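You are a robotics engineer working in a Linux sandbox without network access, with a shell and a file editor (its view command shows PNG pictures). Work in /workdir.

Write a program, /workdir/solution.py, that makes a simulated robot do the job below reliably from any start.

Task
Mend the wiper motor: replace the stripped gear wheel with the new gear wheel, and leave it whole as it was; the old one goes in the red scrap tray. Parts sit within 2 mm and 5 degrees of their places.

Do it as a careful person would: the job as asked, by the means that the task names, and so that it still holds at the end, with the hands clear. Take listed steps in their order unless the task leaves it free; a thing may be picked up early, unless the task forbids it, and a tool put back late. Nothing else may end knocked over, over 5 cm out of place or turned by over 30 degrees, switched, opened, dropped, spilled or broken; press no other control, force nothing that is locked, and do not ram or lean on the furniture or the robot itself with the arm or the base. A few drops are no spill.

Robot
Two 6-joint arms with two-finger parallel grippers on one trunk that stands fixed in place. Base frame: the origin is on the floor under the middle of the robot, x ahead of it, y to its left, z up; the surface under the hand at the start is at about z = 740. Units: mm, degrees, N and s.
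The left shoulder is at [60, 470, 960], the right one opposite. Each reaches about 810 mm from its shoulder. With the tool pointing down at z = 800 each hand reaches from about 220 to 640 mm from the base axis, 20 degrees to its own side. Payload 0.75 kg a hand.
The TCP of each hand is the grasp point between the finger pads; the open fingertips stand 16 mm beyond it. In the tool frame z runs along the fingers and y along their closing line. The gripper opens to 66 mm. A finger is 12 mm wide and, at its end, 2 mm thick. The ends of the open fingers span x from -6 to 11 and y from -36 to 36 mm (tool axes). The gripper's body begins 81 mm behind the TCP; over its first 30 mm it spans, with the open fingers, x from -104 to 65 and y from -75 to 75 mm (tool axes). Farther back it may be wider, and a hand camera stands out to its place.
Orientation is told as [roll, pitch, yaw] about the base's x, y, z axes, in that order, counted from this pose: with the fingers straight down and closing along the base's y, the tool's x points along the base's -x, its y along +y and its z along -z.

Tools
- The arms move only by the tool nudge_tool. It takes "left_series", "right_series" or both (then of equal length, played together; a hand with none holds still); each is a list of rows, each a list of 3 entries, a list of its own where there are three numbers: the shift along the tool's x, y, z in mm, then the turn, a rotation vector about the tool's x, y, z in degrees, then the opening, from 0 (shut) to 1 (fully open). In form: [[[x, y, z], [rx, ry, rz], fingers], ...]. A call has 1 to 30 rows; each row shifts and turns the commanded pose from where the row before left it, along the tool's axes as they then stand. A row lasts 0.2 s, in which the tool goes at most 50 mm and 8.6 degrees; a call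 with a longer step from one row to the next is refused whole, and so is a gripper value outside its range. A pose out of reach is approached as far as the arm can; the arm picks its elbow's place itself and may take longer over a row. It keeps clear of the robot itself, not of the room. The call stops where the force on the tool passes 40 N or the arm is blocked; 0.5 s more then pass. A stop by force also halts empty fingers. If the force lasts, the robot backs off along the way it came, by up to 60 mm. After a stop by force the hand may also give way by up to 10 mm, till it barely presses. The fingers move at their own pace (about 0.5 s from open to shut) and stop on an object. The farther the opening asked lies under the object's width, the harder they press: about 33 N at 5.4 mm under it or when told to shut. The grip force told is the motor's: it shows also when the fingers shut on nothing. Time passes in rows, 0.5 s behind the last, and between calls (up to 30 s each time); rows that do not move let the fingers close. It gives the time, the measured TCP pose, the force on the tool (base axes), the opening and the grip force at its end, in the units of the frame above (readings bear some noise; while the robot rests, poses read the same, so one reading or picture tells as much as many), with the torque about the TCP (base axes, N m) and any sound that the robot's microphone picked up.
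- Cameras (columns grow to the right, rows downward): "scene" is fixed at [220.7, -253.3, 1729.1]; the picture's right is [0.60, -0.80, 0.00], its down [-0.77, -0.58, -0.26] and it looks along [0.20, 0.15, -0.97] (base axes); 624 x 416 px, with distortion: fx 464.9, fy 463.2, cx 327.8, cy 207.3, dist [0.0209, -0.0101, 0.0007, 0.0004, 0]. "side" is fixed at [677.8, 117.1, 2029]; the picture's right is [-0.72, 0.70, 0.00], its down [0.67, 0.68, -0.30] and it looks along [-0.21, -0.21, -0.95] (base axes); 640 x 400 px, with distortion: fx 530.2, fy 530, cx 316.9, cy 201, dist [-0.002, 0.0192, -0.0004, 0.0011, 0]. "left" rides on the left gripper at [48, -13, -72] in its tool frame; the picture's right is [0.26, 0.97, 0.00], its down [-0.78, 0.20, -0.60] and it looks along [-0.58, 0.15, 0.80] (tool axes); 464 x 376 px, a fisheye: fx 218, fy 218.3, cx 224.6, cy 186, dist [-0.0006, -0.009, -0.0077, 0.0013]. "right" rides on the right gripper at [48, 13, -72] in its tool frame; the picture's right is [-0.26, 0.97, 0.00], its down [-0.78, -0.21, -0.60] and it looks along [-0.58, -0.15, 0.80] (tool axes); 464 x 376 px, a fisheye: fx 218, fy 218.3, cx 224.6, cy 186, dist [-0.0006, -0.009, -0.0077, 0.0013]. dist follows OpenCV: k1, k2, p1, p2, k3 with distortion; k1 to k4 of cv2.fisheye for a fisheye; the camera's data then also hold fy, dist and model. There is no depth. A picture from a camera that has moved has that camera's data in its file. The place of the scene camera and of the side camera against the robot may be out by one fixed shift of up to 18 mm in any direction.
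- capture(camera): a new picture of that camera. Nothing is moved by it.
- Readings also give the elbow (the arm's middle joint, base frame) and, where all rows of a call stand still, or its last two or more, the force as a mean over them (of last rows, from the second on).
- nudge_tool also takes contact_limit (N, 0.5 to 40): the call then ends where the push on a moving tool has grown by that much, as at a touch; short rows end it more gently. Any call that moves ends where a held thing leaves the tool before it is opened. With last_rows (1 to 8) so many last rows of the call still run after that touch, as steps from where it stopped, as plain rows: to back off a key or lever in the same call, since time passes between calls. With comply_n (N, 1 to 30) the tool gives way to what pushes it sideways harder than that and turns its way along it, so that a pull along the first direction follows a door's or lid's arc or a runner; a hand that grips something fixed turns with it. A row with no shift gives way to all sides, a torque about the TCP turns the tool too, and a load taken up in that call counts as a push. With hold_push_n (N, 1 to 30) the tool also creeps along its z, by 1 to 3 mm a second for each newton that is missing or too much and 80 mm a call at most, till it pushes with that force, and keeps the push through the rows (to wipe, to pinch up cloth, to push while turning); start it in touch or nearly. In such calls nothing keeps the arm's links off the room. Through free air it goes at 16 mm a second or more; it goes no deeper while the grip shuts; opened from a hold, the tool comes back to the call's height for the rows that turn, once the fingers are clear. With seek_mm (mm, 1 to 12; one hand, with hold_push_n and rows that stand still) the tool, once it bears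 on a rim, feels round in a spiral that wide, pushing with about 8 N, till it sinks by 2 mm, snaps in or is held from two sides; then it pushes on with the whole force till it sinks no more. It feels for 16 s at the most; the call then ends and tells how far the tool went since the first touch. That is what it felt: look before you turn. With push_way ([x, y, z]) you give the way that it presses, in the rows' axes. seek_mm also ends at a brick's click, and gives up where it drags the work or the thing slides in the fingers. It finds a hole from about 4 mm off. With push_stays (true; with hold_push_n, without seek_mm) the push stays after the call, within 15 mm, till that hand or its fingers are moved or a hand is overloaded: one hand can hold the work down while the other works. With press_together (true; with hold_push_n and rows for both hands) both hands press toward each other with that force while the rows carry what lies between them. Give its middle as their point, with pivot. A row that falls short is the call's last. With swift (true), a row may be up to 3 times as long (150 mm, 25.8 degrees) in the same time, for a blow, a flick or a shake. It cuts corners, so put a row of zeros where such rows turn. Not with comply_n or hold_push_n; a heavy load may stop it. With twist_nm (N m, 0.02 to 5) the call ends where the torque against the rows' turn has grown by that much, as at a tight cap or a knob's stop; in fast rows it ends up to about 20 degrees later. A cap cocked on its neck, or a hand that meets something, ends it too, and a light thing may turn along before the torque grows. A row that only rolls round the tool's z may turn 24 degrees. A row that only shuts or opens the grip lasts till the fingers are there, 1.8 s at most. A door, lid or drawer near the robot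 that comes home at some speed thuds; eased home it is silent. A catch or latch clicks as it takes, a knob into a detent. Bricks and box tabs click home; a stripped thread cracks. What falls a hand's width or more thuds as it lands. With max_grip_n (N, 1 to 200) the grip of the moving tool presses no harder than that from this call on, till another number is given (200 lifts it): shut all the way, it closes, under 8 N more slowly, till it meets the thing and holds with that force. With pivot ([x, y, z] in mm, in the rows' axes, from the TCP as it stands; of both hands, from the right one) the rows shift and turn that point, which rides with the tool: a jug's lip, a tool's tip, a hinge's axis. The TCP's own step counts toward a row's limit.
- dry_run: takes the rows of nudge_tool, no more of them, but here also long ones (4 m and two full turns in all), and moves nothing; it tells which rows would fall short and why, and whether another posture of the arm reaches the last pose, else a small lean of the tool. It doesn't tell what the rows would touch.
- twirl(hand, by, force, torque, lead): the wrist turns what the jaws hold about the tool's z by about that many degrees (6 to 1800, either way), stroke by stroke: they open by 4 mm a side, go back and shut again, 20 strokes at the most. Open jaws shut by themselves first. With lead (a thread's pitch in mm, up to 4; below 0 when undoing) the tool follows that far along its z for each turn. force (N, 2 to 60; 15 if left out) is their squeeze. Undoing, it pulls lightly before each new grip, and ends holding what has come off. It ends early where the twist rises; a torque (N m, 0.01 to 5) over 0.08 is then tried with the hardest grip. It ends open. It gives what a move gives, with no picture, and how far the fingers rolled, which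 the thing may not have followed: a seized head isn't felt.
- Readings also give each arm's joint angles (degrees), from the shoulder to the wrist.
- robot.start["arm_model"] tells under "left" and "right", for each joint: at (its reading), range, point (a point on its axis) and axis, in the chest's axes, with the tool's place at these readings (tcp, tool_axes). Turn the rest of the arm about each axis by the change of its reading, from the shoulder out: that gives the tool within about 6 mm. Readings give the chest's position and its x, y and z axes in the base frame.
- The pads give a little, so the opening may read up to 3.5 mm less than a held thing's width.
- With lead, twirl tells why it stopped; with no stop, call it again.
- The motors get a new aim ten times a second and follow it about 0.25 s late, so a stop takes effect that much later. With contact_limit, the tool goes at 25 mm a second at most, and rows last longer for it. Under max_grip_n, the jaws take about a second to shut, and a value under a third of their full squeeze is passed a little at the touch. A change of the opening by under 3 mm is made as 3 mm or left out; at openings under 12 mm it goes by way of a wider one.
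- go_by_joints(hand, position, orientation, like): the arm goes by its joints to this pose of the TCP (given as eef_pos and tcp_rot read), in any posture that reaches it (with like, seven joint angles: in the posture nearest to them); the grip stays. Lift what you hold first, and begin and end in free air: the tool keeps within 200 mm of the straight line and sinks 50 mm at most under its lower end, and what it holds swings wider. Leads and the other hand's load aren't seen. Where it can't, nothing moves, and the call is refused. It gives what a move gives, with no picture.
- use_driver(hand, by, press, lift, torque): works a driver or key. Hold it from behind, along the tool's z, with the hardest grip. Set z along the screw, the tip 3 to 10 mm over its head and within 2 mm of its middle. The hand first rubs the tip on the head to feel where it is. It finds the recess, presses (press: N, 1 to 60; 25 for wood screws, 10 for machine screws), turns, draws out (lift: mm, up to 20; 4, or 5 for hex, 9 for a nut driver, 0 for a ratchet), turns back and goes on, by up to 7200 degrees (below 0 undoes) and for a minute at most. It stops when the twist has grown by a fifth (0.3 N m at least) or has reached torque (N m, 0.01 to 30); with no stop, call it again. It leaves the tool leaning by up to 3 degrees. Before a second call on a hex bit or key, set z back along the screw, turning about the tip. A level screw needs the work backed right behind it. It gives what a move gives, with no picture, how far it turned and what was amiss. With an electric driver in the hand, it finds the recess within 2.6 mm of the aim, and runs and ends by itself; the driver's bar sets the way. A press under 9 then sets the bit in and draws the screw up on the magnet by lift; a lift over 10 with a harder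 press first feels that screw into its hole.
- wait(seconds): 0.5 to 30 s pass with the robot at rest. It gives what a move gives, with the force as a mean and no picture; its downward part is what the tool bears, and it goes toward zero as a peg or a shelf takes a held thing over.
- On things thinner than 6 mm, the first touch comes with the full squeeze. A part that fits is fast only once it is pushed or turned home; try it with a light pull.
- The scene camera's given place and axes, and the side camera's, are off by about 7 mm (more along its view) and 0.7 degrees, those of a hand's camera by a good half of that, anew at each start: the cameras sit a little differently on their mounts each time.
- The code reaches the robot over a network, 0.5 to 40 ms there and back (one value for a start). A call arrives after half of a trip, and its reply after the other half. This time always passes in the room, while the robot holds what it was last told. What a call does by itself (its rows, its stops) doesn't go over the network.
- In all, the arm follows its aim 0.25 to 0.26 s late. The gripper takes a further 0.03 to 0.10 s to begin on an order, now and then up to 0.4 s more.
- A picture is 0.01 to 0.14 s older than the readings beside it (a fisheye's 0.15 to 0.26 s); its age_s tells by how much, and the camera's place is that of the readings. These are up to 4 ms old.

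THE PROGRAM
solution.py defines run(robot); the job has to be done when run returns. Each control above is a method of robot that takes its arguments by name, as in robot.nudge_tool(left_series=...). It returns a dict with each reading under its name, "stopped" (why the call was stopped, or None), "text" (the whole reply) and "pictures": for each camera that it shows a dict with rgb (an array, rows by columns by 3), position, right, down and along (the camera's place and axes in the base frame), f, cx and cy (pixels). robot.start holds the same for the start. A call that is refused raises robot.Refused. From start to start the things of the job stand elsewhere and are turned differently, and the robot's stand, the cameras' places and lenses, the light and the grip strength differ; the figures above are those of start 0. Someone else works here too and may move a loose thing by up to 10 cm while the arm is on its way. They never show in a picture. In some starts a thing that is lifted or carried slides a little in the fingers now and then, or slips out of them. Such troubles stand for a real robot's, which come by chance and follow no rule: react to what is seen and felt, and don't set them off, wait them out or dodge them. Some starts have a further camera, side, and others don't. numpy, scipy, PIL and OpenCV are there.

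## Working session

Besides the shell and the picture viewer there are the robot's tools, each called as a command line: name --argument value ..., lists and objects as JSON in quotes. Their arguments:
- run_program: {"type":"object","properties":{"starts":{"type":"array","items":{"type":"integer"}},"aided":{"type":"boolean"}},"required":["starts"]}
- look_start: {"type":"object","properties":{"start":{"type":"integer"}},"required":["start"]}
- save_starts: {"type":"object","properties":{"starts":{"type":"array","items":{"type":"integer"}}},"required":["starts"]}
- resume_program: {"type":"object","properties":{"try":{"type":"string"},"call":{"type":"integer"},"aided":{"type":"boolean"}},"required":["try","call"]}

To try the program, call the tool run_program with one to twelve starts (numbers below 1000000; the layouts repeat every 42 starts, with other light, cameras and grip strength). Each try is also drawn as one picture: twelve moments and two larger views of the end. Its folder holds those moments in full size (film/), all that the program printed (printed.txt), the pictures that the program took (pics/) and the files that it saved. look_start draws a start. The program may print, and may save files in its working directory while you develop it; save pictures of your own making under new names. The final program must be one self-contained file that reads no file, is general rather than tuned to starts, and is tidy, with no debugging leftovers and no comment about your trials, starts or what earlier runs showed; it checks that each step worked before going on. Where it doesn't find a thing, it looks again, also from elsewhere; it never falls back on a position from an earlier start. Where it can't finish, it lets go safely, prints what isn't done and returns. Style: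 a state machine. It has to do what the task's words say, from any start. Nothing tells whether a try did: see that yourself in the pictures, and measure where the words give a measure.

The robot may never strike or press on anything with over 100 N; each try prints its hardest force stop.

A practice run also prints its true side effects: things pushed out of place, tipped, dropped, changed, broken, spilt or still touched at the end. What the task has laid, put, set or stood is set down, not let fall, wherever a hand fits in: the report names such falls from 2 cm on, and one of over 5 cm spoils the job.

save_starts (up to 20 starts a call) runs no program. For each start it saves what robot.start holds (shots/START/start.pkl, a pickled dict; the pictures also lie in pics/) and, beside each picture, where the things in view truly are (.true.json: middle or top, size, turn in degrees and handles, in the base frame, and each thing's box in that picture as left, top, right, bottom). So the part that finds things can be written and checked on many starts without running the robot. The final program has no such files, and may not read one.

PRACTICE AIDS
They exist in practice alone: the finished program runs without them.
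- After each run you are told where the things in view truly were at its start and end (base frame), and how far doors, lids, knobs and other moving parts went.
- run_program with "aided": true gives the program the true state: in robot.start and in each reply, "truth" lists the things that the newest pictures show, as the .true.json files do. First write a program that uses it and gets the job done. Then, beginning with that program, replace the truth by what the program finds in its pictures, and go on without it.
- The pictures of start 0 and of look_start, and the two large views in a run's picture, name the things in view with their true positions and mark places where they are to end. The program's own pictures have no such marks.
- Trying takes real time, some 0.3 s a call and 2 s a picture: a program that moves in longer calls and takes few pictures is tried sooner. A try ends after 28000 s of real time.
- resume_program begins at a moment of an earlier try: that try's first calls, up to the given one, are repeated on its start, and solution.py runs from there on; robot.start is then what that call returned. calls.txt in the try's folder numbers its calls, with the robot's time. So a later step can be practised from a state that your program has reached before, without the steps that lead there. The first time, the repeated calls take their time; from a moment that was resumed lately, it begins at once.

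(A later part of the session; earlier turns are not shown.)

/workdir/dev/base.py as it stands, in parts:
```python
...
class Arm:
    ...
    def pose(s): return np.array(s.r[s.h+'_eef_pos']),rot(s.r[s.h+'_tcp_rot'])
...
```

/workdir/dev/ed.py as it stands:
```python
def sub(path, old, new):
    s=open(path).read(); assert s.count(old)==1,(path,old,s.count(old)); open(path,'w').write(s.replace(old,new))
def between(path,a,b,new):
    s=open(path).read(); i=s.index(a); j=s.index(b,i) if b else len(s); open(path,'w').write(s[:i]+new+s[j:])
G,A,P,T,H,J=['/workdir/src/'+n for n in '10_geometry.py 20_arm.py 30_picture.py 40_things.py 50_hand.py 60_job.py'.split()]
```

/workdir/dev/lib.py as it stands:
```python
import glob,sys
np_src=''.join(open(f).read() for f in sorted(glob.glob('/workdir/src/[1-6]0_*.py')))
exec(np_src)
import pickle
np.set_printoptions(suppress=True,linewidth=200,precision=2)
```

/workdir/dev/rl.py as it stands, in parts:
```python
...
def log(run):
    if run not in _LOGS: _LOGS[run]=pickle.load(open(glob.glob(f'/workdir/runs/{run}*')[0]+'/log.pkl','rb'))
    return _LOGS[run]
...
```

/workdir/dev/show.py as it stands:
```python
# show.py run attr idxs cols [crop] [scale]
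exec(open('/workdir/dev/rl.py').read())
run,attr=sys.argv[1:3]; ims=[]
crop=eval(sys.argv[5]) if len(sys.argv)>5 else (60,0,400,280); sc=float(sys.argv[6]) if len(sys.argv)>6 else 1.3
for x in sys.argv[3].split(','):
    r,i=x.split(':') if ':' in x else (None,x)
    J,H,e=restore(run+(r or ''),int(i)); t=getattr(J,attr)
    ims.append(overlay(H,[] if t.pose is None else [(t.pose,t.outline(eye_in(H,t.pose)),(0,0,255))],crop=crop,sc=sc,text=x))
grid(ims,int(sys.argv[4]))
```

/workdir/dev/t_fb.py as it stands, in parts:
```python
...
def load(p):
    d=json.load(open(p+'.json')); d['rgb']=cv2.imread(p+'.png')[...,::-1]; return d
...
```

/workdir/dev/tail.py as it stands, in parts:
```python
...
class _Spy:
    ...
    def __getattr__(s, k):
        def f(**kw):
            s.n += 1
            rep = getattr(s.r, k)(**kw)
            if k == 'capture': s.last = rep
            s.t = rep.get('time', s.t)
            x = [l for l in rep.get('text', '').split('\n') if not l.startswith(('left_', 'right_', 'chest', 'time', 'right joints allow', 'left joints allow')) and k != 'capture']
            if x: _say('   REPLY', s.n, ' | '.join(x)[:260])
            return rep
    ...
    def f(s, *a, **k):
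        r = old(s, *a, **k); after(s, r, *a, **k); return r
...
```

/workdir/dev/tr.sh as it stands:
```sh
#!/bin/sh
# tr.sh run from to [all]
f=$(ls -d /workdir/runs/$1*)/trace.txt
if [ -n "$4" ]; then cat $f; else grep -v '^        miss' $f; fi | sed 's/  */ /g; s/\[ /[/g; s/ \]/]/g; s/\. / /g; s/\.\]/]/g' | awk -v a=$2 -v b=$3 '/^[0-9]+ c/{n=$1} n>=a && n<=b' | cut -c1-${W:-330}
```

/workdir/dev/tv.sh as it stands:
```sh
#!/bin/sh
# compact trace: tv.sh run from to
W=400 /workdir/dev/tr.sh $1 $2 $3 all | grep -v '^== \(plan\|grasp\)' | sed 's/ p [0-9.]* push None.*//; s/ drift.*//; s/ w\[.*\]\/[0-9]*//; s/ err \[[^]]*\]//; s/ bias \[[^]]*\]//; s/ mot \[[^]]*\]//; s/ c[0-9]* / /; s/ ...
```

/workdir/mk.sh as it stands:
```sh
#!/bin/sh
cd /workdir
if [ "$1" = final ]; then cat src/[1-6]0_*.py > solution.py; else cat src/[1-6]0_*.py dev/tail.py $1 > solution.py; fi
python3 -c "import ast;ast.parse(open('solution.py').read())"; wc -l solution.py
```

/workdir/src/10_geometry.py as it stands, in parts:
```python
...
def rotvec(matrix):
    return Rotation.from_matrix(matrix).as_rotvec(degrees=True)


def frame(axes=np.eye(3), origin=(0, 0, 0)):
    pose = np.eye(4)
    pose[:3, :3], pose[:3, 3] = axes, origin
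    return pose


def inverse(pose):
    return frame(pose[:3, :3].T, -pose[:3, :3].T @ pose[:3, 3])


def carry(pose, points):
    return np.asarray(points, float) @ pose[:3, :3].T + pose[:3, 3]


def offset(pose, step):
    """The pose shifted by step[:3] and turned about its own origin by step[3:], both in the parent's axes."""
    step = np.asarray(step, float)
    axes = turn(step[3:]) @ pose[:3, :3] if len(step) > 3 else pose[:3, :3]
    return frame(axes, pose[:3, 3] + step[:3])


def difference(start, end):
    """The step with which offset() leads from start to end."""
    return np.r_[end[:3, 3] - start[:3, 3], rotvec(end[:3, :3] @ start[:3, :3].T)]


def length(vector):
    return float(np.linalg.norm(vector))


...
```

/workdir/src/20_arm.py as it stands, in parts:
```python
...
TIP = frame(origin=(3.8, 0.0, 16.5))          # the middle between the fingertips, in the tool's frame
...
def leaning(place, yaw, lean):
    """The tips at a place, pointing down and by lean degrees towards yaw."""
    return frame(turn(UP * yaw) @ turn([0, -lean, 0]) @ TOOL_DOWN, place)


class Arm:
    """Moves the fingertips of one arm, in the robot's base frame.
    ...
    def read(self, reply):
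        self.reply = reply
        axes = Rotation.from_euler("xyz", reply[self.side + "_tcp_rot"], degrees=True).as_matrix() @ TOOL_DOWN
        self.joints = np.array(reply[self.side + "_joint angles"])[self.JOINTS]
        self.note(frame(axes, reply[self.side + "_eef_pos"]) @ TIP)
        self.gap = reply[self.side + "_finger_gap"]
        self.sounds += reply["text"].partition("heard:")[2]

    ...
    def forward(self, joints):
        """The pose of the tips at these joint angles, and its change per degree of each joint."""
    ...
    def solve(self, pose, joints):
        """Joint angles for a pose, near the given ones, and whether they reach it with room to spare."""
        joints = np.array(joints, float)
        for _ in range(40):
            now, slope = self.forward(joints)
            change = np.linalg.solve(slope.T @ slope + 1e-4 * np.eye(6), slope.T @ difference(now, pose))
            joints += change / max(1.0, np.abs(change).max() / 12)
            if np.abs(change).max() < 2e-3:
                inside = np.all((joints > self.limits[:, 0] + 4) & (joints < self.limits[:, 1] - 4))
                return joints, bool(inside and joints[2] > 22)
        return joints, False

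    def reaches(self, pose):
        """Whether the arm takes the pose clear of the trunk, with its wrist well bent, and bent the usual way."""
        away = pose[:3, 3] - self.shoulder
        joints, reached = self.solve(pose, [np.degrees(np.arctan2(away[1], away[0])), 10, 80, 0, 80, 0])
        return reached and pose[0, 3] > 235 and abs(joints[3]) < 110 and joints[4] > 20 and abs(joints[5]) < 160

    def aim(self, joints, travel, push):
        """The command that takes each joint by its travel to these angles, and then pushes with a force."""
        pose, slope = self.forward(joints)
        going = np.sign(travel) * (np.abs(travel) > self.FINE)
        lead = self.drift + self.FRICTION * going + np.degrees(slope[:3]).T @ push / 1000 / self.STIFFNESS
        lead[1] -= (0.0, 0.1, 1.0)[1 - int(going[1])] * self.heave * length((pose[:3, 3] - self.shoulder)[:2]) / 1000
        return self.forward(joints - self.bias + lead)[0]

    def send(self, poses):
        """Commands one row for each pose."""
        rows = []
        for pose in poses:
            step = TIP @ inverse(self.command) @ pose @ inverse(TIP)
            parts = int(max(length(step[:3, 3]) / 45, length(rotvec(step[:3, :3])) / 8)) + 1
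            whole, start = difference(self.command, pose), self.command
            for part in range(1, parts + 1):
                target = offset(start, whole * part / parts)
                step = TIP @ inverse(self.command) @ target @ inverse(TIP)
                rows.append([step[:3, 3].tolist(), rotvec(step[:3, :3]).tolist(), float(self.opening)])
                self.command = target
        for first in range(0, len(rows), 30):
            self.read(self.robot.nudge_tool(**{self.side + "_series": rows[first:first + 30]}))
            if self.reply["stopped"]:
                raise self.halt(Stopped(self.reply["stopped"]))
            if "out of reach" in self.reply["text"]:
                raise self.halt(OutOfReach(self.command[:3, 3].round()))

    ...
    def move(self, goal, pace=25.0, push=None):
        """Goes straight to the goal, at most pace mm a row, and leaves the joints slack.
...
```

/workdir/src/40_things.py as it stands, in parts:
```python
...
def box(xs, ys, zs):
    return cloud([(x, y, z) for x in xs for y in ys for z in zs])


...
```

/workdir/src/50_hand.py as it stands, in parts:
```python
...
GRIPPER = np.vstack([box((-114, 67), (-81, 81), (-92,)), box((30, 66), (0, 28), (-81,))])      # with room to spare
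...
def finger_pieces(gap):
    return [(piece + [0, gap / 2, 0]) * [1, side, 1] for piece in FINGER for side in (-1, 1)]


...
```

```bash
cd /workdir; for s in 26 27 16; do echo "--- $s"; grep -n "REPLY" runs/021_start$s/trace.txt | cut -c1-330 | head -4; done; dev/tv.sh 021_start26 17 22 | cut -c1-200| head -14;  echo; dev/tv.sh 021_start16 4 8 | cut -c1-200; python3 - <<'E'
exec(open('/workdir/dev/rl.py').read())
for run,idx in (('021_start26',(17,20,21)),('021_start27',(29,30,68,69)),('021_start16',(4,5,6))):
    for i in idx: e=log(run)[i]; print(run,i,e['tag'],np.round(e['q']),np.round(e['read'][:3,3]),np.round(difference(leaning(e['read'][:3,3],0,0),e['read'])[3:]))
a=Arm(_R,'right'); print(a.limits, a.pivots, a.home[:3,3])
E
```

```text
--- 26
42:   REPLY 37 heard: pop
--- 27
38:   REPLY 33 heard: pop
--- 16
50:   REPLY 45 heard: pop | stops so far: 1 | stopped in row 11 (right hand): the arm was blocked; the commanded pose is now the measured one
52:   REPLY 46 stops so far: 1
54:   REPLY 47 stops so far: 1
56:   REPLY 48 stops so far: 1
17 draw_out tip [1.5 2.5 829] lm 0.94/84 F [0.9 -0.6 1.1] g 36.4 cov foot [2.7 5.1 33.5] ax [-1.6 -2.6] hold [-2.2 0.2 0.3] [-12.8 -0.2] [('cov', 0.9)] g[429, -37, 824]/5
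== park cover t 53.9
18 park tip [-79.1 86.8 834.6] lm 0.81/59 F [-3.4 -7 -0.7] g 36.4 cov foot [-78.4 88.8 36.5] ax [-0.8 0.5] hold [-1.8 0.1 0.5] [-12 -0.2] [('cov', 1.0)] g[349, 48, 832]/1 miss [-0.5 -0.3 -1.5 -0.2 -0 
19 park tip [-76.8 87.3 773.1] lm 0.76/27 F [-2.9 -4.6 0.7] g 36.4 cov foot [-75.5 88.5 -24.9] ax [-0.5 0.9] hold [-2 0.2 0.4] [-12.3 -0.1] [('cov', 0.93)] g[351, 49, 771]/1 miss [0.7 0.1 1.9 0.1 0 0.
20 park tip [-75.7 88.5 766.1] lm 0.64/20 F [1.1 2.4 4.6] g 36.4 cov foot [-74.3 89.3 -32] ax [-0.4 1.2] hold [-1.8 0.1 0.4] [-12.8 -0.2] [('cov', 0.93)] g[352, 50, 763]/0 miss [2.2 1 1.7 0.2 -0.2 -0.
== let_go cover t 65.2
== check cover t 70.8 miss [-0.5 -0.5 -1.8 0.1 0.2 0]
21 check tip [-76 89.6 832.7] lm 0.82/59 F [-4.3 -7.6 0.3] g 55.4 [] g[352, 50, 762]/0 miss [0.9 -0.2 1 -0.1 -0.1 0.4]
 cover True [1.0] (([-74.7, 90.8, 761]), ([-0., -0]))
== approach contact disc t 75.3
== give_up contact disc t 76.7
== withdraw contact disc t 76.7
== give_up contact disc t 76.7
== withdraw contact disc t 76.7

4 find_things tip [-69.3 -211.9 853.2] lm 0.88/38 F [-0.2 1.1 0.6] g 66.0 [('new', 0.14), ('new', 0.1), ('new', 0.06)]
 new gear wheel True [0.79, 0.72, 0.66, 0.63] (([-45 , -237.6, 785]), ([-0., 0]))
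5 find_things tip [77 -210.7 863.2] lm 0.72/26 F [-1.6 -0.6 0.9] g 66.0 [] miss [-0.5 -2 1.5 0.1 0.4 -0.1]
6 find_things tip [99.9 -251.2 859.7] lm 0.80/38 F [-1.8 -0.4 -0.3] g 66.0 [('scr', 0.07), ('scr', 0.08), ('scr', 0.23)] miss [-0.4 2.3 -1.2 0.3 0.1 -0.1]
 scrap tray True [0.94, 0.94, 0.94, 0.94] (([80 , -224.9, 767]), ([0., -0]))
== approach cover t 26.6
7 approach tip [-2.2 -7.6 825.9] lm 0.96/72 F [-2.3 -3.3 -0.5] g 55.0 [] g[377, 9, 805]/1 miss [-0.1 -2.4 -2.6 -0.6 0.1 -0.1]
8 grasp tip [0 -1.4 813.5] lm 0.95/65 F [-3.2 -3.5 -0.1] g 55.0 [] g[377, 9, 805]/1 miss [0.6 0 -0.2 -0.1 -0.4 -0.1]
021_start26 17 draw_out [49. 38. 76.  2. 50. -2.] [426. -43. 829.] [  8. -14.  49.]
021_start26 20 park [61. 52. 62. -0. 54.  1.] [349.  46. 768.] [  7. -12.  60.]
021_start26 21 check [61. 64. 22. -0. 93. -0.] [351.  47. 837.] [ 0. -0. 61.]
021_start27 29 grasp [53. 52. 55.  1. 58.  2.] [423.  21. 800.] [  8. -13.  51.]
021_start27 30 draw_out [53. 51. 54.  1. 60.  1.] [423.  21. 810.] [  8. -13.  51.]
021_start27 68 check [53. 49. 56.  1. 60.  2.] [419.  18. 822.] [  8. -13.  51.]
021_start27 69 approach [63. 66. 23.  0. 92. -0.] [332.  54. 821.] [-0.  1. 63.]
021_start16 4 find_things [ 45.  11. 114.   0.  55.   0.] [ 312. -213.  853.] [ 0.  0. 45.]
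021_start16 5 find_things [33. 29. 83.  0. 68. -0.] [ 458. -215.  863.] [ 0.  0. 33.]
021_start16 6 find_things [27. 29. 84.  0. 67. -0.] [ 480. -256.  860.] [ 0. -0. 27.]
[[-175.  175.]
 [-104.   70.]
 [   2.  178.]
 [-175.  175.]
 [-105.  126.]
 [-175.  175.]] [[  59.9 -470.   911.9]
 [  59.9 -470.   960. ]
 [ 100.5 -450.2 1262.5]
 [ 279.1 -363.1 1239.7]
 [ 368.4 -319.6 1228.3]
 [ 367.3 -319.8 1123.5]] [ 362.45 -320.04 1012.04]
```

```bash
cd /workdir && cat > dev/x_dry.py <<'E'
def run(robot):
    arm = Arm(robot, 'right'); left = Arm(robot, 'left'); left.move(frame(left.pose[:3, :3], (250, 330, 1030)))
    arm.move(leaning((330, -200, 900), 45, 0)); out = []
    def rows(poses):
        r, c = [], arm.command
        for p in poses:
            s = TIP @ inverse(c) @ p @ inverse(TIP); r.append([s[:3, 3].tolist(), rotvec(s[:3, :3]).tolist(), 0.6]); c = p
        return r
    first = True
    for z in (790, 860):
        for y in (-350, -250, -150, -50, 50):
            for lean in (-30, 0, 15, 35):
                for spin in (0, 60, -60):
                    xs = np.arange(290, 120, -6)
                    poses = [leaning((x, y, z), np.degrees(np.arctan2(y + 470, x - 60)) + spin, lean) for x in xs]
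                    rep = robot.dry_run(right_series=rows(poses))
                    if first: print({k: v for k, v in rep.items() if k != 'pictures'}); first = False
                    out.append((z, y, lean, spin, xs, poses, rep['text']))
    pickle.dump(out, open('dry.pkl', 'wb'))
E
./mk.sh dev/x_dry.py; dev/tv.sh 021_start20 44 48 | cut -c1-200; echo;  dev/tv.sh 021_start19 47 66 | cut -c1-220
```

```text
1547 solution.py
44 scrap tip [76.7 -224 800.7] lm 0.67/38 F [-4.8 -2.2 0.2] g 16.8 str foot [78 -224.4 -24.9] ax [-0.6 0.4] hold [0.4 -0 1.4] [-12.1 0] [('str', 0.95)] s[504, -216, 783]/1
45 scrap tip [79.9 -222.6 799.9] lm 0.85/38 F [-4.9 -2.7 3.3] g 16.8 str foot [80.8 -222.9 -25.5] ax [-0.8 0.2] hold [0.4 0 1.3] [-12.1 0.1] [('str', 0.97)] s[507, -215, 783]/0 miss [0.6 1.5 4 0.4 -0.
== let_go stripped gear wheel t 151.1
== check stripped gear wheel t 156.8 miss [1.4 0.5 -1.4 0.1 -0.2 -0.3]
46 check tip [78.1 -227.1 863.7] lm 0.75/55 F [-5.6 -3.1 -0.2] g 35.7 [] s[508, -215, 783]/0 miss [-1.6 -1.2 0.9 -0.3 0.1 -0.4]
 scrap tray True [1.0] (([79.9, -224.6, 767]), ([-0., -0]))
== approach new gear wheel t 160.6
47 approach tip [-76.5 33.9 838.6] lm 0.92/100 F [-3.7 -4.9 -0.8] g 35.7 [] n[351, 48, 778]/143 miss [2.3 -1.8 -2 -0.6 -0.6 -0.2]
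 new gear wheel True [0.86] (([-78.4, 36.3, 777]), ([14.1, 31.6]))
== give_up new gear wheel t 166.0
== withdraw new gear wheel t 166.0

47 draw_out tip [-2.8 -2.4 816.7] lm 0.90/101 F [-0.3 -1 0.3] g 16.7 str foot [-1.3 -1.7 -9.9] ax [-0.1 0.3] hold [-1.4 -0.2 0.2] [-14.6 -0.1] [] s[426, 8, 800]/3
48 draw_out tip [-3.1 -2.9 826.3] lm 0.90/97 F [-3.5 -3.9 -1] g 16.7 str foot [-1.9 -2.2 -0.3] ax [0.2 0.3] hold [-1.4 -0.2 0.2] [-14.6 -0.1] [] s[426, 8, 810]/3 miss [-1.4 -1.2 0.1 -0.2 0.2 -0.4] p 2.5 push -0
49 draw_out tip [-0.8 -1.2 833.5] lm 0.93/102 F [-0.8 -2.1 -0.5] g 16.7 str foot [0.4 -0.3 6.9] ax [0.1 0.1] hold [-1.4 -0.2 0.2] [-14.6 -0.1] [] s[428, 10, 817]/3 miss [0.7 -0 0.1 -0.1 0 0.2] p 2.5 push -0
50 draw_out tip [-0.6 -1.4 833.6] lm 0.93/103 F [-0.8 -2.1 -0.5] g 16.7 str foot [1.3 0.6 6.6] ax [-0.7 -0.4] hold [-1.8 0.1 0.7] [-13.8 0.1] [('str', 0.8)] s[428, 10, 817]/3
== scrap stripped gear wheel t 163.3
51 scrap tip [76.2 -226.2 871.5] lm 0.84/54 F [-3.8 -2.6 -0.3] g 16.7 str foot [78 -224.8 47] ax [-1.2 -0.3] hold [-2 0.1 0.9] [-13.3 0.1] [('str', 0.83)] s[506, -216, 856]/3 miss [-0.6 0.2 2.4 0.5 -0.2 0.1]
 scrap tray True [0.98] (([79.2, -224.8, 767]), ([0., -0]))
52 scrap tip [76.4 -224.1 836.6] lm 0.86/47 F [-1.9 -1.6 -0.5] g 16.7 str foot [79 -223.2 12.1] ax [-1.5 -0.1] hold [-2 0.1 0.8] [-12.7 0] [('str', 0.8)] s[506, -214, 820]/2 miss [-0.7 2 2.6 0.3 -0.2 0.1]
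 scrap tray True [0.94] (([79.6, -224.7, 767]), ([0., -0]))
53 scrap tip [78 -224.6 810] lm 0.83/40 F [-1.3 -1.7 -0.5] g 16.7 str foot [81.1 -223.7 -14.2] ax [-1.7 -0.3] hold [-2.1 0.1 0.4] [-11.7 0.1] [('str', 0.83)] s[507, -214, 793]/1 miss [0.4 1.8 3.2 0.5 -0.2 -0.1]
54 scrap tip [76.4 -225.7 800] lm 0.80/38 F [-3 -1.8 1.2] g 16.7 str foot [79.2 -225.2 -24.5] ax [-1 0.1] hold [-2.2 0.1 0.6] [-11.2 0.2] [('str', 0.9)] s[505, -215, 783]/0 miss [-0.5 0.5 1.7 0.1 0.1 0] p 2 push -0
== let_go stripped gear wheel t 177.4
== check stripped gear wheel t 183.1 miss [0.7 -1 -3.2 -0.2 0.4 0.1]
55 check tip [78.9 -225.8 862.2] lm 0.78/57 F [0.8 0.8 0.4] g 35.6 [] s[505, -215, 783]/0 miss [0.3 -0.6 -0.2 0 -0.1 -0]
 scrap tray True [0.7] (([79.9, -224.7, 767]), ([-0., -0]))
== approach new gear wheel t 186.6
56 approach tip [-81 -83 850.5] lm 0.83/56 F [-1.4 -1.3 0.3] g 35.6 [] n[343, -75, 779]/0 miss [2.8 1 0.5 -0.1 -0.3 -0.1]
 new gear wheel True [0.86] (([-83.9, -84 , 785]), ([-0., -0]))
57 approach tip [-86.7 -90.8 826] lm 0.80/45 F [-0.9 -2.4 -0.2] g 35.6 [] n[343, -75, 779]/0 miss [1.1 -2.2 0.2 -0.3 -0.2 0.1]
 new gear wheel True [0.98] (([-84., -84., 785]), ([0., 0]))
 new gear wheel True [0.98] (([-84.1, -84 , 785]), ([0., 0]))
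58 grasp tip [-86.3 -86.7 804] lm 0.75/46 F [-1.5 -1.9 1.3] g 35.6 [] n[343, -75, 779]/0 miss [-1.2 -0.7 1.5 -0.2 -0.2 -0.2]
 new gear wheel True [0.93] (([-83.7, -84.2, 785]), ([0., -0]))
59 grasp tip [-83.2 -86.5 796.1] lm 0.63/43 F [-1.7 -2.1 0.9] g 35.6 [] n[343, -75, 779]/0 miss [1.2 -1.8 -0.4 0 -0.1 0]
 new gear wheel True [0.82] (([-83.6, -84.1, 785]), ([-0., 0]))
60 grasp tip [-84.6 -84.6 796.7] lm 0.71/52 F [-1.5 -1.6 0.7] g 35.6 [] n[343, -75, 779]/0 miss [-0.5 -0.1 0.1 0.1 -0.2 -0.1]
 new gear wheel True [0.91] (([-83.5, -84.3, 785]), ([0., 0]))
61 grasp tip [-83.8 -83.8 796.3] lm 0.70/51 F [-1.6 -1.8 0.9] g 35.6 [] n[343, -75, 779]/0 miss [0.3 0.5 -0.3 -0.1 0 -0.3]
 new gear wheel True [0.82] (([-83.6, -84.2, 785]), ([-0., 0]))
62 grasp tip [-83.4 -83.7 795.8] lm 0.81/39 F [-0.6 -1 0.2] g 16.7 [] n[343, -75, 779]/1
 new gear wheel True [0.79] (([-83.9, -84.2, 785]), ([0., 0]))
== pick_up new gear wheel t 204.1
63 pick_up tip [-84.4 -84.7 808.1] lm 0.85/39 F [0.7 0 -0.5] g 16.7 new foot [-83.6 -84.9 -17.2] ax [-1.4 0.7] hold [0.4 0.1 -0.7] [-13.6 0.1] [('new', 0.79)] n[342, -76, 792]/1 miss [-0.5 -0.9 -2.7 -0.3 0.3 -0.2]
== line_up new gear wheel t 206.7
 REPLY 152 stopped in row 8 (right hand): the held thing left the tool; the commanded pose is now the measured one miss [-1.1 -0.8 -2.6 -0.1 0.2 0.2]
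== recover new gear wheel t 212.1
== let_go new gear wheel t 213.2
== check new gear wheel t 217.3 miss [-1.2 -1.2 7.4 0.4 -0.3 0.1]
64 check tip [-1 0 930.8] lm 0.96/102 F [2.4 3.9 1.1] g 36.0 [] n[420, 6, 804]/46 miss [0.2 0 4.1 0.5 -0.4 -0]
 new gear wheel False [0.34, 0.16] (([-0.9, 1.1, 857.7]), ([0.1, -0.9]))
 new gear wheel False [0.57, 0.54, 0.43, 0.41] (([-0.9, 1.1, 857.7]), ([0.1, -0.9]))
65 check tip [2.6 18.7 851.1] lm 0.89/114 F [-5.5 -8.2 -0.4] g 36.0 [] n[420, 6, 804]/46 miss [2.2 1.8 10 0.4 -0.5 0.1]
66 check tip [173 -1.7 848.4] lm 1.00/0 F [-5.5 -5 0] g 36.0 [('new', 0.37), ('new', 0.13), ('new', 0.3)] n[420, 6, 804]/46 miss [1.3 0.8 3.3 0.3 0 -0.1]
 new gear wheel False [0.42, 0.31, 0.24, 0.16] None
```

run_program --starts '[15]' --aided true

```text
start 15: the program ran to its end; ended at 9 s after 122 calls; force stops 0; side effects: none; picture: runs/022_start15/film.png
truly, at the start (base frame, mm): new gear wheel middle [228.0, -44.0, 779.0], turned 161.0 degrees; gear case cover middle [327.0, 9.0, 805.0], turned -90.0 degrees; scrap top [407.0, -215.0, 756.0], turned -90.0 degrees; red scrap tray middle [407.0, -215.0, 767.0], turned -90.0 degrees; wiper motor middle [342.0, -37.0, 778.0], turned -90.0 degrees; yellow work board middle [352.0, -10.0, 761.0], turned -90.0 degrees; wiper motor leaflet middle [719.0, -24.0, 873.0], turned -93.0 degrees
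truly, at the end (base frame, mm): new gear wheel middle [228.0, -44.0, 779.0], turned 161.0 degrees; gear case cover middle [327.0, 9.0, 805.0], turned -90.0 degrees; scrap top [407.0, -215.0, 756.0], turned -90.0 degrees; red scrap tray middle [407.0, -215.0, 767.0], turned -90.0 degrees; wiper motor middle [342.0, -37.0, 778.0], turned -90.0 degrees; yellow work board middle [352.0, -10.0, 761.0], turned -90.0 degrees; wiper motor leaflet middle [719.0, -24.0, 873.0], turned -93.0 degrees
{'stopped': None, 'text': "right hand would fall short: row 17, 18, 19, 20, 21, 22, 23, 24, 25, 26, 27, 28, 29 (row 17: the arm would meet the robot's body; short by 8.0 mm and 2.0 degrees; no clear posture reaches the last pose from here)", 'right hand would fall short': "row 17, 18, 19, 20, 21, 22, 23, 24, 25, 26, 27, 28, 29 (row 17: the arm would meet the robot's body; short by 8.0 mm and 2.0 degrees; no clear posture reaches the last pose from here)", 'truth': [{'name': 'new gear wheel', 'centre': [228.0, -44.0, 779.0], 'size': [59.0, 59.0, 54.0], 'yaw': 161.0, 'tilt': 0, 'foot_top_z': [752.0, 806.0]}, {'name': 'gear case cover', 'centre': [327.0, 9.0, 805.0], 'size': [72.0, 72.0, 21.0], 'yaw': -90.0, 'tilt': 1, 'foot_top_z': [794.0, 816.0]}, {'name': 'scrap', 'top': [407.0, -215.0, 756.0], 'size': [114.0, 104.0], 'yaw': -90.0}, {'name': 'red scrap tray', 'centre': [407.0, -215.0, 767.0], 'size': [120.0, 110.0, 30.0], 'yaw': -90.0, 'tilt': 0, 'foot_top_z': [752.0, 782.0]}, {'name': 'wiper motor', 'centre': [342.0, -37.0, 778.0], 'size': [179.0, 108.0, 53.0], 'yaw': -90.0, 'tilt': 1, 'foot_top_z': [750.0, 806.0]}, {'name': 'yellow work board', 'centre': [352.0, -10.0, 761.0], 'size': [550.0, 300.0, 42.0], 'yaw': -90.0, 'tilt': 0, 'foot_top_z': [740.0, 782.0]}, {'name': 'wiper motor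 leaflet', 'centre': [719.0, -24.0, 873.0], 'size': [420.0, 193.0, 265.0], 'yaw': -93.0, 'tilt': 0, 'foot_top_z': [740.0, 1005.0]}]}
```

```bash
cd /workdir && cat > dev/t_dry.py <<'E'
exec(open('/workdir/dev/rl.py').read())
import re
D=pickle.load(open('/workdir/runs/022_start15/dry.pkl','rb'))
class R: start=pickle.load(open('/workdir/shots/15/start.pkl','rb'))
arm=Arm(R,'right'); print(R.start['chest position'],arm.shoulder); why={}
for z,y,lean,spin,xs,poses,text in D:
    m=re.search(r'\(row (\d+): ([^;]*);',text)
    if not m: print(z,y,lean,spin,'ok'); continue
    k=int(m[1])-1; p=poses[k]; away=p[:3,3]-arm.shoulder
    q,ok=arm.solve(p,[np.degrees(np.arctan2(away[1],away[0])),10,80,0,80,0])
    pts=carry(p,GRIPPER); w=carry(p,[0,0,-215])
    print(z,y,lean,spin,'x',xs[k],m[2][-14:],'q',np.round(q),int(ok),'wrist',np.round(w),'minx',round(pts[:,0].min()),'minr',round(np.hypot(pts[:,0],pts[:,1]).min()))
E
python3 dev/t_dry.py | sed 's/  */ /g; s/\. / /g; s/\.\]/]/g' | grep -v "^860" | grep -v " ok$"
```

```text
[0.1, 0.0, 960.1] [ 60.1 -470 960.1]
790 -350 -30 0 x 194 e robot's body q [ 42 16 134 0 61 -0] 1 wrist [ 274 -278 976] minx 131 minr 310
790 -350 -30 60 x 230 e robot's body q [ 55 14 136 -23 56 -23] 1 wrist [ 220 -243 976] minx 136 minr 253
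790 -350 -30 -60 x 182 e robot's body q [ 21 11 143 22 53 19] 1 wrist [ 286 -379 976] minx 149 minr 330
790 -350 0 0 x 212 e robot's body q [ 38 -3 152 0 31 -0] 1 wrist [ 212 -350 1005] minx 109 minr 326
790 -350 0 60 x 224 e robot's body q [ 37 -2 151 -0 32 -59] 1 wrist [ 224 -350 1005] minx 131 minr 278
790 -350 0 -60 x 200 e robot's body q [ 40 -5 154 0 31 59] 1 wrist [ 200 -350 1005] minx 110 minr 300
790 -350 15 0 x 224 e robot's body q [ 36 -9 161 -0 13 0] 1 wrist [ 179 -383 998] minx 105 minr 334
790 -350 15 60 x 224 e robot's body q [ 22 -4 155 32 28 -103] 1 wrist [ 230 -405 998] minx 134 minr 304
790 -350 15 -60 x 212 e robot's body q [ 53 -5 157 -32 28 104] 1 wrist [ 160 -329 998] minx 100 minr 290
790 -350 35 0 x 290 m this posture q [ 28 1 165 0 -20 -0] 1 wrist [ 181 -407 966] minx 157 minr 364
790 -350 35 60 x 224 e robot's body q [ -0 5 157 61 41 -152] 1 wrist [ 237 -473 966] minx 139 minr 347
790 -350 35 -60 x 248 e robot's body q [ 65 6 154 -62 40 149] 1 wrist [ 139 -293 966] minx 115 minr 297
790 -250 -30 0 x 206 e robot's body q [ 56 25 115 0 70 -0] 1 wrist [ 265 -160 976] minx 132 minr 229
790 -250 -30 60 x 242 e robot's body q [ 66 23 120 -23 62 -29] 1 wrist [ 205 -149 976] minx 116 minr 184
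790 -250 -30 -60 x 176 e robot's body q [ 45 19 128 23 59 26] 1 wrist [ 283 -246 976] minx 158 minr 234
790 -250 0 0 x 218 e robot's body q [ 54 8 137 0 36 -0] 1 wrist [ 218 -250 1005] minx 113 minr 242
790 -250 0 60 x 224 e robot's body q [ 54 8 136 -0 36 -59] 1 wrist [ 224 -250 1005] minx 105 minr 206
790 -250 0 -60 x 182 e robot's body q [ 60 5 141 0 34 59] 1 wrist [ 182 -250 1005] minx 114 minr 205
790 -250 15 0 x 224 e robot's body q [ 53 2 148 -0 16 0] 1 wrist [ 191 -295 998] minx 106 minr 249
790 -250 15 60 x 218 e robot's body q [ 44 5 142 29 30 -95] 1 wrist [ 241 -301 998] minx 109 minr 232
790 -250 15 -60 x 200 e robot's body q [ 68 4 144 -29 30 96] 1 wrist [ 144 -248 998] minx 108 minr 201
790 -250 35 0 x 248 e robot's body q [ 50 4 159 0 -18 -0] 1 wrist [ 168 -344 966] minx 116 minr 270
790 -250 35 60 x 212 e robot's body q [ 29 10 146 63 40 -142] 1 wrist [ 265 -361 966] minx 121 minr 276
790 -250 35 -60 x 254 e robot's body q [ 73 13 141 -62 40 138] 1 wrist [ 133 -226 966] minx 132 minr 222
790 -150 -30 0 x 212 e robot's body q [65 38 91 0 82 -0] 1 wrist [258 -53 976] minx 134 minr 176
790 -150 -30 60 x 248 e robot's body q [ 72 34 99 -23 71 -35] 1 wrist [195 -56 976] minx 106 minr 124
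790 -150 -30 -60 x 176 e robot's body q [ 56 30 107 23 67 33] 1 wrist [ 282 -131 976] minx 150 minr 167
790 -150 0 0 x 218 e robot's body q [ 64 19 117 0 43 -0] 1 wrist [ 218 -150 1005] minx 116 minr 181
790 -150 0 60 x 224 e robot's body q [ 63 19 117 -0 44 -59] 1 wrist [ 224 -150 1005] minx 94 minr 136
790 -150 0 -60 x 188 e robot's body q [ 68 17 121 0 42 59] 1 wrist [ 188 -150 1005] minx 110 minr 136
790 -150 15 0 x 230 e robot's body q [ 62 13 129 -0 22 -0] 1 wrist [ 204 -199 998] minx 117 minr 193
790 -150 15 60 x 212 e robot's body q [ 57 16 124 24 36 -87] 1 wrist [ 244 -196 998] minx 96 minr 158
790 -150 15 -60 x 200 e robot's body q [ 74 16 126 -24 36 87] 1 wrist [ 145 -156 998] minx 103 minr 130
790 -150 35 0 x 248 e robot's body q [ 60 12 142 0 -10 -0] 1 wrist [ 186 -256 966] minx 124 minr 209
790 -150 35 60 x 206 e robot's body q [ 46 19 130 59 41 -129] 1 wrist [ 278 -250 966] minx 116 minr 201
790 -150 35 -60 x 224 e robot's body q [ 82 20 128 -58 41 127] 1 wrist [ 101 -156 966] minx 112 minr 135
790 -50 -30 0 x 212 e robot's body q [70 55 57 0 99 -0] 1 wrist [249 51 976] minx 132 minr 136
790 -50 -30 60 x 248 e robot's body q [ 77 47 71 -23 83 -42] 1 wrist [185 37 976] minx 98 minr 100
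790 -50 -30 -60 x 182 e robot's body q [63 43 79 23 79 40] 1 wrist [286 -24 976] minx 151 minr 153
790 -50 0 0 x 218 e robot's body q [69 32 94 0 54 -0] 1 wrist [ 218 -50 1005] minx 119 minr 141
790 -50 0 60 x 218 e robot's body q [ 70 32 94 -0 54 -60] 1 wrist [ 218 -50 1005] minx 83 minr 84
790 -50 0 -60 x 194 e robot's body q [72 31 97 0 53 59] 1 wrist [ 194 -50 1005] minx 111 minr 112
790 -50 15 0 x 224 e robot's body q [ 69 25 108 -0 32 -0] 1 wrist [ 204 -102 998] minx 116 minr 146
790 -50 15 60 x 212 e robot's body q [ 64 28 102 20 45 -80] 1 wrist [248 -93 998] minx 94 minr 101
790 -50 15 -60 x 200 e robot's body q [ 78 28 103 -20 44 80] 1 wrist [145 -61 998] minx 97 minr 98
790 -50 35 0 x 242 e robot's body q [ 67 22 124 2 -0 -2] 0 wrist [ 193 -163 966] minx 125 minr 162
790 -50 35 60 x 206 e robot's body q [ 56 29 109 52 45 -114] 1 wrist [ 287 -143 966] minx 118 minr 138
790 -50 35 -60 x 230 e robot's body q [ 83 30 107 -51 45 113] 1 wrist [108 -67 966] minx 112 minr 113
790 50 -30 0 x 290 the shoulder) q [ 66 75 14 0 118 -0] 0 wrist [333 148 976] minx 211 minr 223
790 50 -30 60 x 290 the shoulder) q [ 75 75 16 -23 107 -54] 0 wrist [227 137 976] minx 139 minr 183
790 50 -30 -60 x 290 the shoulder) q [ 57 75 16 23 107 54] 0 wrist [397 61 976] minx 269 minr 278
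790 50 0 0 x 224 e robot's body q [73 50 60 0 70 -0] 1 wrist [ 224 50 1005] minx 127 minr 127
790 50 0 60 x 218 e robot's body q [ 73 49 62 -0 69 -60] 1 wrist [ 218 50 1005] minx 81 minr 112
790 50 0 -60 x 194 e robot's body q [75 47 65 0 68 60] 1 wrist [ 194 50 1005] minx 108 minr 133
790 50 15 0 x 224 e robot's body q [73 39 82 -0 44 -0] 1 wrist [207 -3 998] minx 120 minr 121
790 50 15 60 x 212 e robot's body q [ 69 44 73 16 58 -73] 1 wrist [250 10 998] minx 94 minr 109
790 50 15 -60 x 206 e robot's body q [ 79 43 74 -16 57 73] 1 wrist [152 36 998] minx 100 minr 123
790 50 35 0 x 242 e robot's body q [ 71 33 101 -0 11 0] 1 wrist [201 -66 966] minx 130 minr 132
790 50 35 60 x 200 e robot's body q [ 63 42 83 44 52 -100] 1 wrist [287 -37 966] minx 114 minr 116
790 50 35 -60 x 230 e robot's body q [ 84 43 81 -43 53 98] 1 wrist [109 25 966] minx 108 minr 128
```

```bash
cd /workdir && cat > dev/t_dry2.py <<'E'
exec(open('/workdir/dev/rl.py').read())
import re
D=pickle.load(open('/workdir/runs/022_start15/dry.pkl','rb'))
rows=[]
for z,y,lean,spin,xs,poses,text in D:
    m=re.search(r'\(row (\d+): ([^;]*);',text)
    if m and 'body' in m[2] and int(m[1])>1: rows.append((z,y,lean,spin,poses[int(m[1])-1]))
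print(len(rows))
for z,y,lean,spin,p in rows:
    if lean<=0 and y in(-350,-150,50):
        g=carry(p,GRIPPER); f=carry(p,np.vstack(finger_pieces(40))); c=carry(p,[44,13,-88])
        print(z,y,lean,spin,'tip',round(p[0,3]),'grip',np.round(g[g[:,0].argmin()]),'fing',np.round(f[f[:,0].argmin()]),'cam',np.round(c))
from scipy.optimize import linprog
# one plane on the x of a few hand points: find the offsets that make a safe rule
pts=np.array([[0,0,0],[60,0,-90],[-100,0,-100],[0,0,-215],[0,60,-90],[0,-60,-90],[90,13,-110],[90,30,-130]])
X=np.array([carry(p,pts)[:,0] for *_,p in rows]); print(np.round(X.min(0)))
E
python3 dev/t_dry2.py | sed 's/  */ /g; s/\. / /g; s/\.\]/]/g'
```

```text
66
790 -350 -30 0 tip 194 grip [ 131 -298 903] fing [ 163 -304 834] cam [ 190 -336 888]
790 -350 -30 60 tip 230 grip [ 136 -213 813] fing [ 150 -302 830] cam [ 217 -345 888]
790 -350 -30 -60 tip 182 grip [ 149 -425 903] fing [ 172 -370 792] cam [ 191 -339 888]
790 -350 0 0 tip 212 grip [ 109 -328 882] fing [ 166 -316 832] cam [ 169 -367 878]
790 -350 0 60 tip 224 grip [ 131 -245 882] fing [ 146 -330 852] cam [ 216 -395 878]
790 -350 0 -60 tip 200 grip [ 110 -404 882] fing [ 168 -397 832] cam [ 163 -323 878]
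790 -150 -30 0 tip 212 grip [ 134 -126 903] fing [ 166 -119 834] cam [ 203 -139 888]
790 -150 -30 60 tip 248 grip [106 -64 813] fing [ 156 -139 830] cam [ 234 -151 888]
790 -150 -30 -60 tip 176 grip [150 -72 903] fing [ 168 -129 792] cam [ 180 -136 888]
790 -150 0 0 tip 218 grip [ 116 -174 882] fing [ 162 -139 832] cam [ 187 -184 878]
790 -150 0 60 tip 224 grip [ 94 -98 882] fing [ 146 -167 852] cam [ 237 -194 878]
790 -150 0 -60 tip 188 grip [110 -79 882] fing [165 -98 832] cam [ 143 -143 878]
790 50 0 0 tip 224 grip [127 10 882] fing [161 99 852] cam [198 12 878]
790 50 0 60 tip 218 grip [ 81 78 882] fing [144 19 852] cam [239 9 878]
790 50 0 -60 tip 194 grip [108 110 882] fing [165 99 832] cam [148 51 878]
860 -350 -30 60 tip 122 grip [ -24 -272 883] fing [ 29 -344 900] cam [ 108 -352 958]
860 -350 -30 -60 tip 134 grip [ 117 -350 963] fing [ 129 -372 862] cam [ 140 -337 958]
860 -350 0 60 tip 128 grip [ 0 -293 952] fing [ 49 -364 922] cam [ 139 -395 948]
860 -350 0 -60 tip 146 grip [ 71 -424 952] fing [ 126 -403 902] cam [ 103 -333 948]
[122 71 48 56 47 111 39 36]
```

```bash
cd /workdir && cat >> dev/t_dry2.py <<'E'
print('---')
for name,P in (('fing',np.vstack(finger_pieces(40))),('box',box((-10,45),(-40,40),(-5,-60))),('box2',np.array([(0,20,0),(0,-20,0),(50,45,-70),(50,-45,-70),(-30,70,-60),(-30,-70,-60)]))):
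    v=np.array([carry(p,P)[:,0].min() for z,y,lean,spin,p in rows if z<800]); print(name,np.round(np.percentile(v,[0,10,50,90,100])))
    for lean in (-30,0,15,35): print('  ',lean,[np.round([carry(p,P)[:,0].min() for z,y,l,s,p in rows if z<800 and l==lean and s==spin]).astype(int).tolist() for spin in (0,60,-60)])
E
python3 dev/t_dry2.py | sed -n '/---/,$p'
```

```text
---
fing [142. 146. 164. 176. 200.]
   -30 [[163, 165, 166, 160], [150, 152, 156, 155], [172, 171, 168, 173]]
   0 [[166, 165, 162, 158, 161], [146, 144, 146, 142, 144], [168, 166, 165, 168, 165]]
   15 [[168, 163, 168, 158, 156], [148, 145, 144, 148, 150], [165, 169, 165, 161, 165]]
   35 [[178, 177, 168, 167], [151, 150, 152, 158, 156], [184, 200, 177, 179, 176]]
box [133. 137. 166. 183. 194.]
   -30 [[140, 153, 160, 162], [187, 191, 194, 193], [136, 138, 133, 137]]
   0 [[152, 159, 162, 165, 172], [183, 183, 185, 181, 182], [144, 136, 138, 142, 140]]
   15 [[153, 157, 167, 165, 168], [183, 178, 174, 176, 177], [142, 139, 137, 134, 139]]
   35 [[171, 177, 177, 181], [184, 174, 170, 172, 168], [166, 176, 151, 154, 152]]
box2 [126. 133. 154. 166. 173.]
   -30 [[158, 164, 168, 165], [155, 157, 159, 158], [162, 166, 160, 163]]
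   0 [[145, 152, 156, 158, 166], [151, 148, 149, 145, 146], [138, 131, 132, 136, 134]]
   15 [[144, 148, 159, 158, 161], [153, 149, 147, 150, 152], [134, 132, 129, 126, 131]]
   35 [[161, 168, 168, 173], [155, 153, 155, 159, 157], [155, 166, 141, 143, 141]]
```

```bash
cd /workdir && python3 - <<'E'
exec(open('dev/ed.py').read())
between(A,"    def reaches(self, pose):","    def aim(self",'''    def reaches(self, pose):
        """Whether the arm takes the pose with its joints well bent, and bent the usual way, and clear of the trunk."""
        away = pose[:3, 3] - self.shoulder
        joints, reached = self.solve(pose, [np.degrees(np.arctan2(away[1], away[0])), 10, 80, 0, 80, 0])
        if not (reached and joints[2] > 32 and abs(joints[3]) < 110 and joints[4] > 18 and abs(joints[5]) < 160):
            return False
        row = self.row(offset(self.forward(joints - self.bias)[0], (-6, 0, -4)), max(0.6, self.opening))
        return pose[0, 3] > 285 or "body" not in self.robot.dry_run(**{self.side + "_series": [row]})["text"]

''')
sub(A,"return joints, bool(inside and joints[2] > 22)","return joints, bool(inside and joints[2] > 10)")
between(A,"    def send(self, poses):","        for first in range(0, len(rows), 30):",'''    def row(self, pose, opening):
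        """The row that leads from the commanded pose to this one."""
        step = TIP @ inverse(self.command) @ pose @ inverse(TIP)
        return [step[:3, 3].tolist(), rotvec(step[:3, :3]).tolist(), float(opening)]

    def send(self, poses):
        """Commands one row for each pose, or several where it is a long way."""
        rows = []
        for pose in poses:
            shift, spin, _ = self.row(pose, 0)
            parts = int(max(length(shift) / 45, length(spin) / 8)) + 1
            start, whole = self.command, difference(self.command, pose)
            for part in range(1, parts + 1):
                target = offset(start, whole * part / parts)
                rows.append(self.row(target, self.opening))
                self.command = target
''')
sub('dev/tail.py',"and k != 'capture']","and k not in ('capture', 'dry_run')]")
E
./mk.sh; python3 dev/show.py 021_start new 19:64,19:65,20:47,19:67,19:68,19:69 3 "(60,0,400,280)" 1.7; dev/tv.sh 021_start19 66 91 | cut -c1-170; dev/tv.sh 021_start20 0 6 | cut -c1-170
```

```text
1535 solution.py
66 check tip [173 -1.7 848.4] lm 1.00/0 F [-5.5 -5 0] g 36.0 [('new', 0.37), ('new', 0.13), ('new', 0.3)] n[420, 6, 804]/46
 new gear wheel False [0.42, 0.31, 0.24, 0.16] None
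67 check tip [-107.9 -129.4 953.3] lm 0.84/50 F [-0.7 -0.6 -0.3] g 36.0 [] n[420, 6, 804]/46 miss [1.7 1.1 2.2 0.2 -0.5 -0]
68 check tip [-164.4 -192.9 850.4] lm 0.85/10 F [0.6 0.8 0.2] g 36.0 [] n[420, 6, 804]/46 miss [1.5 -1.3 0.4 0.2 -0.3 0]
 new gear wheel False [0.25, 0.25, 0.24, 0.24] None
69 check tip [7.8 26.4 847.9] lm 0.88/103 F [-5.3 -6.5 0.7] g 36.0 [] n[420, 6, 804]/46 miss [-3.6 0.7 1.9 -0.1 -0.3 0.1]
 new gear wheel False [0.47, 0.47, 0.46, 0.43] None
70 check tip [-129.6 39.2 948.7] lm 0.91/113 F [-2.4 -7.9 -3] g 36.0 [] n[420, 6, 804]/46 miss [0.5 -1 -2.1 -0.6 -0.1 -0.1]
71 check tip [17.7 9.4 849.2] lm 0.91/115 F [-5.5 -6.4 -0.4] g 36.0 [] n[420, 6, 804]/46 miss [-1.2 -1.6 -0 -0 0.3 0.1]
 new gear wheel False [0.57, 0.5, 0.47, 0.45] None
72 check tip [-110.9 -288.7 950.4] lm 0.91/0 F [0.3 -1.3 0.1] g 36.0 [] n[420, 6, 804]/46 miss [-0.3 1.7 0.4 0.4 0.2 0.2]
73 check tip [-167.8 -364.5 847.7] lm 0.83/0 F [-0.1 0 -1.6] g 36.0 [] n[420, 6, 804]/46 miss [0.4 1.5 -1.5 0.7 0.2 -0.3]
 new gear wheel False [0.33, 0.33, 0.3, 0.27] None
74 check tip [-171.2 -304.5 849.1] lm 0.52/0 F [-0.9 0.2 0.1] g 36.0 [] n[420, 6, 804]/46 miss [-2.4 1.7 0.5 0.2 0.3 -0.2]
 new gear wheel False [0.28, 0.24, 0.23, 0.23] None
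75 check tip [189.1 -38.9 843] lm 1.00/0 F [-5.2 -4 -0.3] g 36.0 [] n[420, 6, 804]/46 miss [-2.7 -2.4 -6.1 -0.3 1 -0.4]
 new gear wheel False [0.39, 0.35, 0.32, 0.31] None
76 check tip [42.8 -230 945.9] lm 0.76/86 F [-1.6 -1.5 -1] g 36.0 [] n[420, 6, 804]/46 miss [2 1 -3.7 0.3 0.4 -0.4]
77 check tip [-12.4 39.5 848.8] lm 0.91/108 F [1.9 2.7 -0.3] g 36.0 [] n[420, 6, 804]/46 miss [-1.1 0.5 -0.4 -0.7 -0.4 -0.3]
78 check tip [162.5 24 842.6] lm 0.97/0 F [-7.1 -6.3 -0.5] g 36.0 [('new', 0.23), ('new', 0.23), ('new', 0.03)] n[420, 6, 804]/46 miss [-0.7 0.5 0.4 0.1 -0.1 -0]
 new gear wheel False [0.46, 0.35, 0.32, 0.29] None
79 check tip [228.1 -210.4 848.3] lm 0.96/0 F [-5.5 -2.8 0] g 36.0 [] n[420, 6, 804]/46 miss [-1.8 0.1 -0.8 0.7 0.4 -0.1]
 new gear wheel False [0.3, 0.29, 0.29, 0.29] None
80 check tip [-130.2 -116 850.8] lm 0.85/58 F [2.1 2.2 0.4] g 36.0 [] n[420, 6, 804]/46 miss [3.7 0.5 -0.3 -0.5 -0.5 0]
81 check tip [20.7 4.2 843.3] lm 0.90/112 F [2.2 3 0.8] g 36.0 [('new', 0.19), ('new', 0.05), ('new', 0.05)] n[420, 6, 804]/46 miss [0.8 -2.4 -1.5 -0.1 -0 0.3]
 new gear wheel False [0.21, 0.17] None
82 check tip [6.8 -38.8 949.4] lm 0.91/112 F [-4.1 -5.9 -2.6] g 36.0 [] n[420, 6, 804]/46 miss [-3.1 1.1 -0.7 -0.2 0.2 0.1]
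83 check tip [-21.8 -4.1 844] lm 0.90/111 F [2.2 5 0.7] g 36.0 [] n[420, 6, 804]/46 miss [-2.1 -1.6 -9 -0.9 0.5 -0.2]
 new gear wheel False [0.47, 0.44, 0.4, 0.37] None
84 check tip [29.3 16 846.5] lm 0.87/82 F [-1.8 -1.8 0.4] g 36.0 [] n[420, 6, 804]/46 miss [2.2 -0.1 2.1 0.3 -0.1 0]
 new gear wheel False [0.47, 0.43, 0.41, 0.4] None
85 check tip [228.4 -241.6 848.9] lm 0.84/0 F [-8.2 -3 -0.3] g 36.0 [] n[420, 6, 804]/46 miss [-1.1 1.9 0.2 0.4 0.5 0]
 new gear wheel False [0.25, 0.23, 0.23, 0.23] None
86 check tip [122.7 -150.9 916.5] lm 0.84/68 F [6.3 4.6 0.9] g 36.0 [] n[420, 6, 804]/46 miss [1.7 -1.2 -9.3 -0.2 0.6 -0.2]
87 check tip [23.7 15.4 850.3] lm 0.88/95 F [-0.2 -0.5 0.7] g 36.0 [] n[420, 6, 804]/46 miss [-0.4 2.6 6.8 0.2 -0.6 0.2]
 new gear wheel False [0.47, 0.43, 0.41, 0.37] None
88 check tip [242.9 -252.3 849] lm 0.38/0 F [-5.2 -1.8 -0.3] g 36.0 [] n[420, 6, 804]/46 miss [-0.8 2.1 -0.2 0.8 0.5 0.1]
 new gear wheel False [0.25, 0.25, 0.23, 0.23] None
89 check tip [-24 36.3 856.9] lm 0.91/115 F [-5.7 -8.8 -0.7] g 36.0 [] n[420, 6, 804]/46 miss [-0.7 0.3 9.5 0.7 -0.4 0.2]
90 check tip [163.5 18 846.9] lm 0.96/0 F [-3.6 -3.6 1] g 36.0 [('new', 0.1), ('new', 0.0), ('new', 0.03)] n[420, 6, 804]/46 miss [-2.6 0.6 2.4 0.3 0.3 -0.1]
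 new gear wheel False [0.45, 0.28, 0.26, 0.26] None
== give_up new gear wheel t 335.3
== withdraw new gear wheel t 335.3
== give_up new gear wheel t 335.3
== withdraw new gear wheel t 335.3
== give_up new gear wheel t 335.3
== withdraw new gear wheel t 335.3
== give_up new gear wheel t 335.3
== make_room None t 0
== find_motor None t 3.8 miss [-1.2 1.3 1.9 -0.9 -0.5 0.1]
0 find_motor tip [-109.4 -177.1 954.9] lm 0.78/98 F [-1.6 -0.9 0] g 66.1 [] miss [-0.6 1 4 0.3 -0.3 -0.1]
1 find_motor tip [-108.9 -199.2 953.3] lm 0.85/50 F [0.5 0.5 0.9] g 66.1 [] miss [0.7 0.5 2.6 0.4 -0.4 0.2]
2 find_motor tip [-69.6 -91.9 918.2] lm 0.80/72 F [-4.1 -5.2 -0.8] g 66.1 [] miss [-1.4 -1.1 -0.5 -0.4 0.3 0]
== find_things None t 13.3
3 find_things tip [-97.6 -21.8 846.2] lm 0.91/68 F [-0.8 -4.2 0.4] g 66.1 [] miss [1.3 -1.5 -3.6 -0.1 0 -0.1]
4 find_things tip [-108.8 50.7 841.9] lm 0.97/64 F [-1.2 -3 0.2] g 66.1 [('new', 0.07), ('new', 0.23), ('new', 0.23)] miss [0.7 -1.1 -1.2 -0.6 -0.2 0.3]
 new gear wheel True [0.9, 0.9, 0.86, 0.85] (([-78.9, 36 , 776.2]), ([13.4, 31.5]))
5 find_things tip [-110.7 -129 952.8] lm 0.79/61 F [-0.6 1.1 0.1] g 66.1 [] miss [-0.2 0.7 2 0.5 -0.4 0.2]
6 find_things tip [76.9 -241.1 861.7] lm 0.72/9 F [-1.1 -0.6 0.4] g 66.1 [] miss [-0.1 -0.3 0.2 0.4 0.3 0.2]
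```

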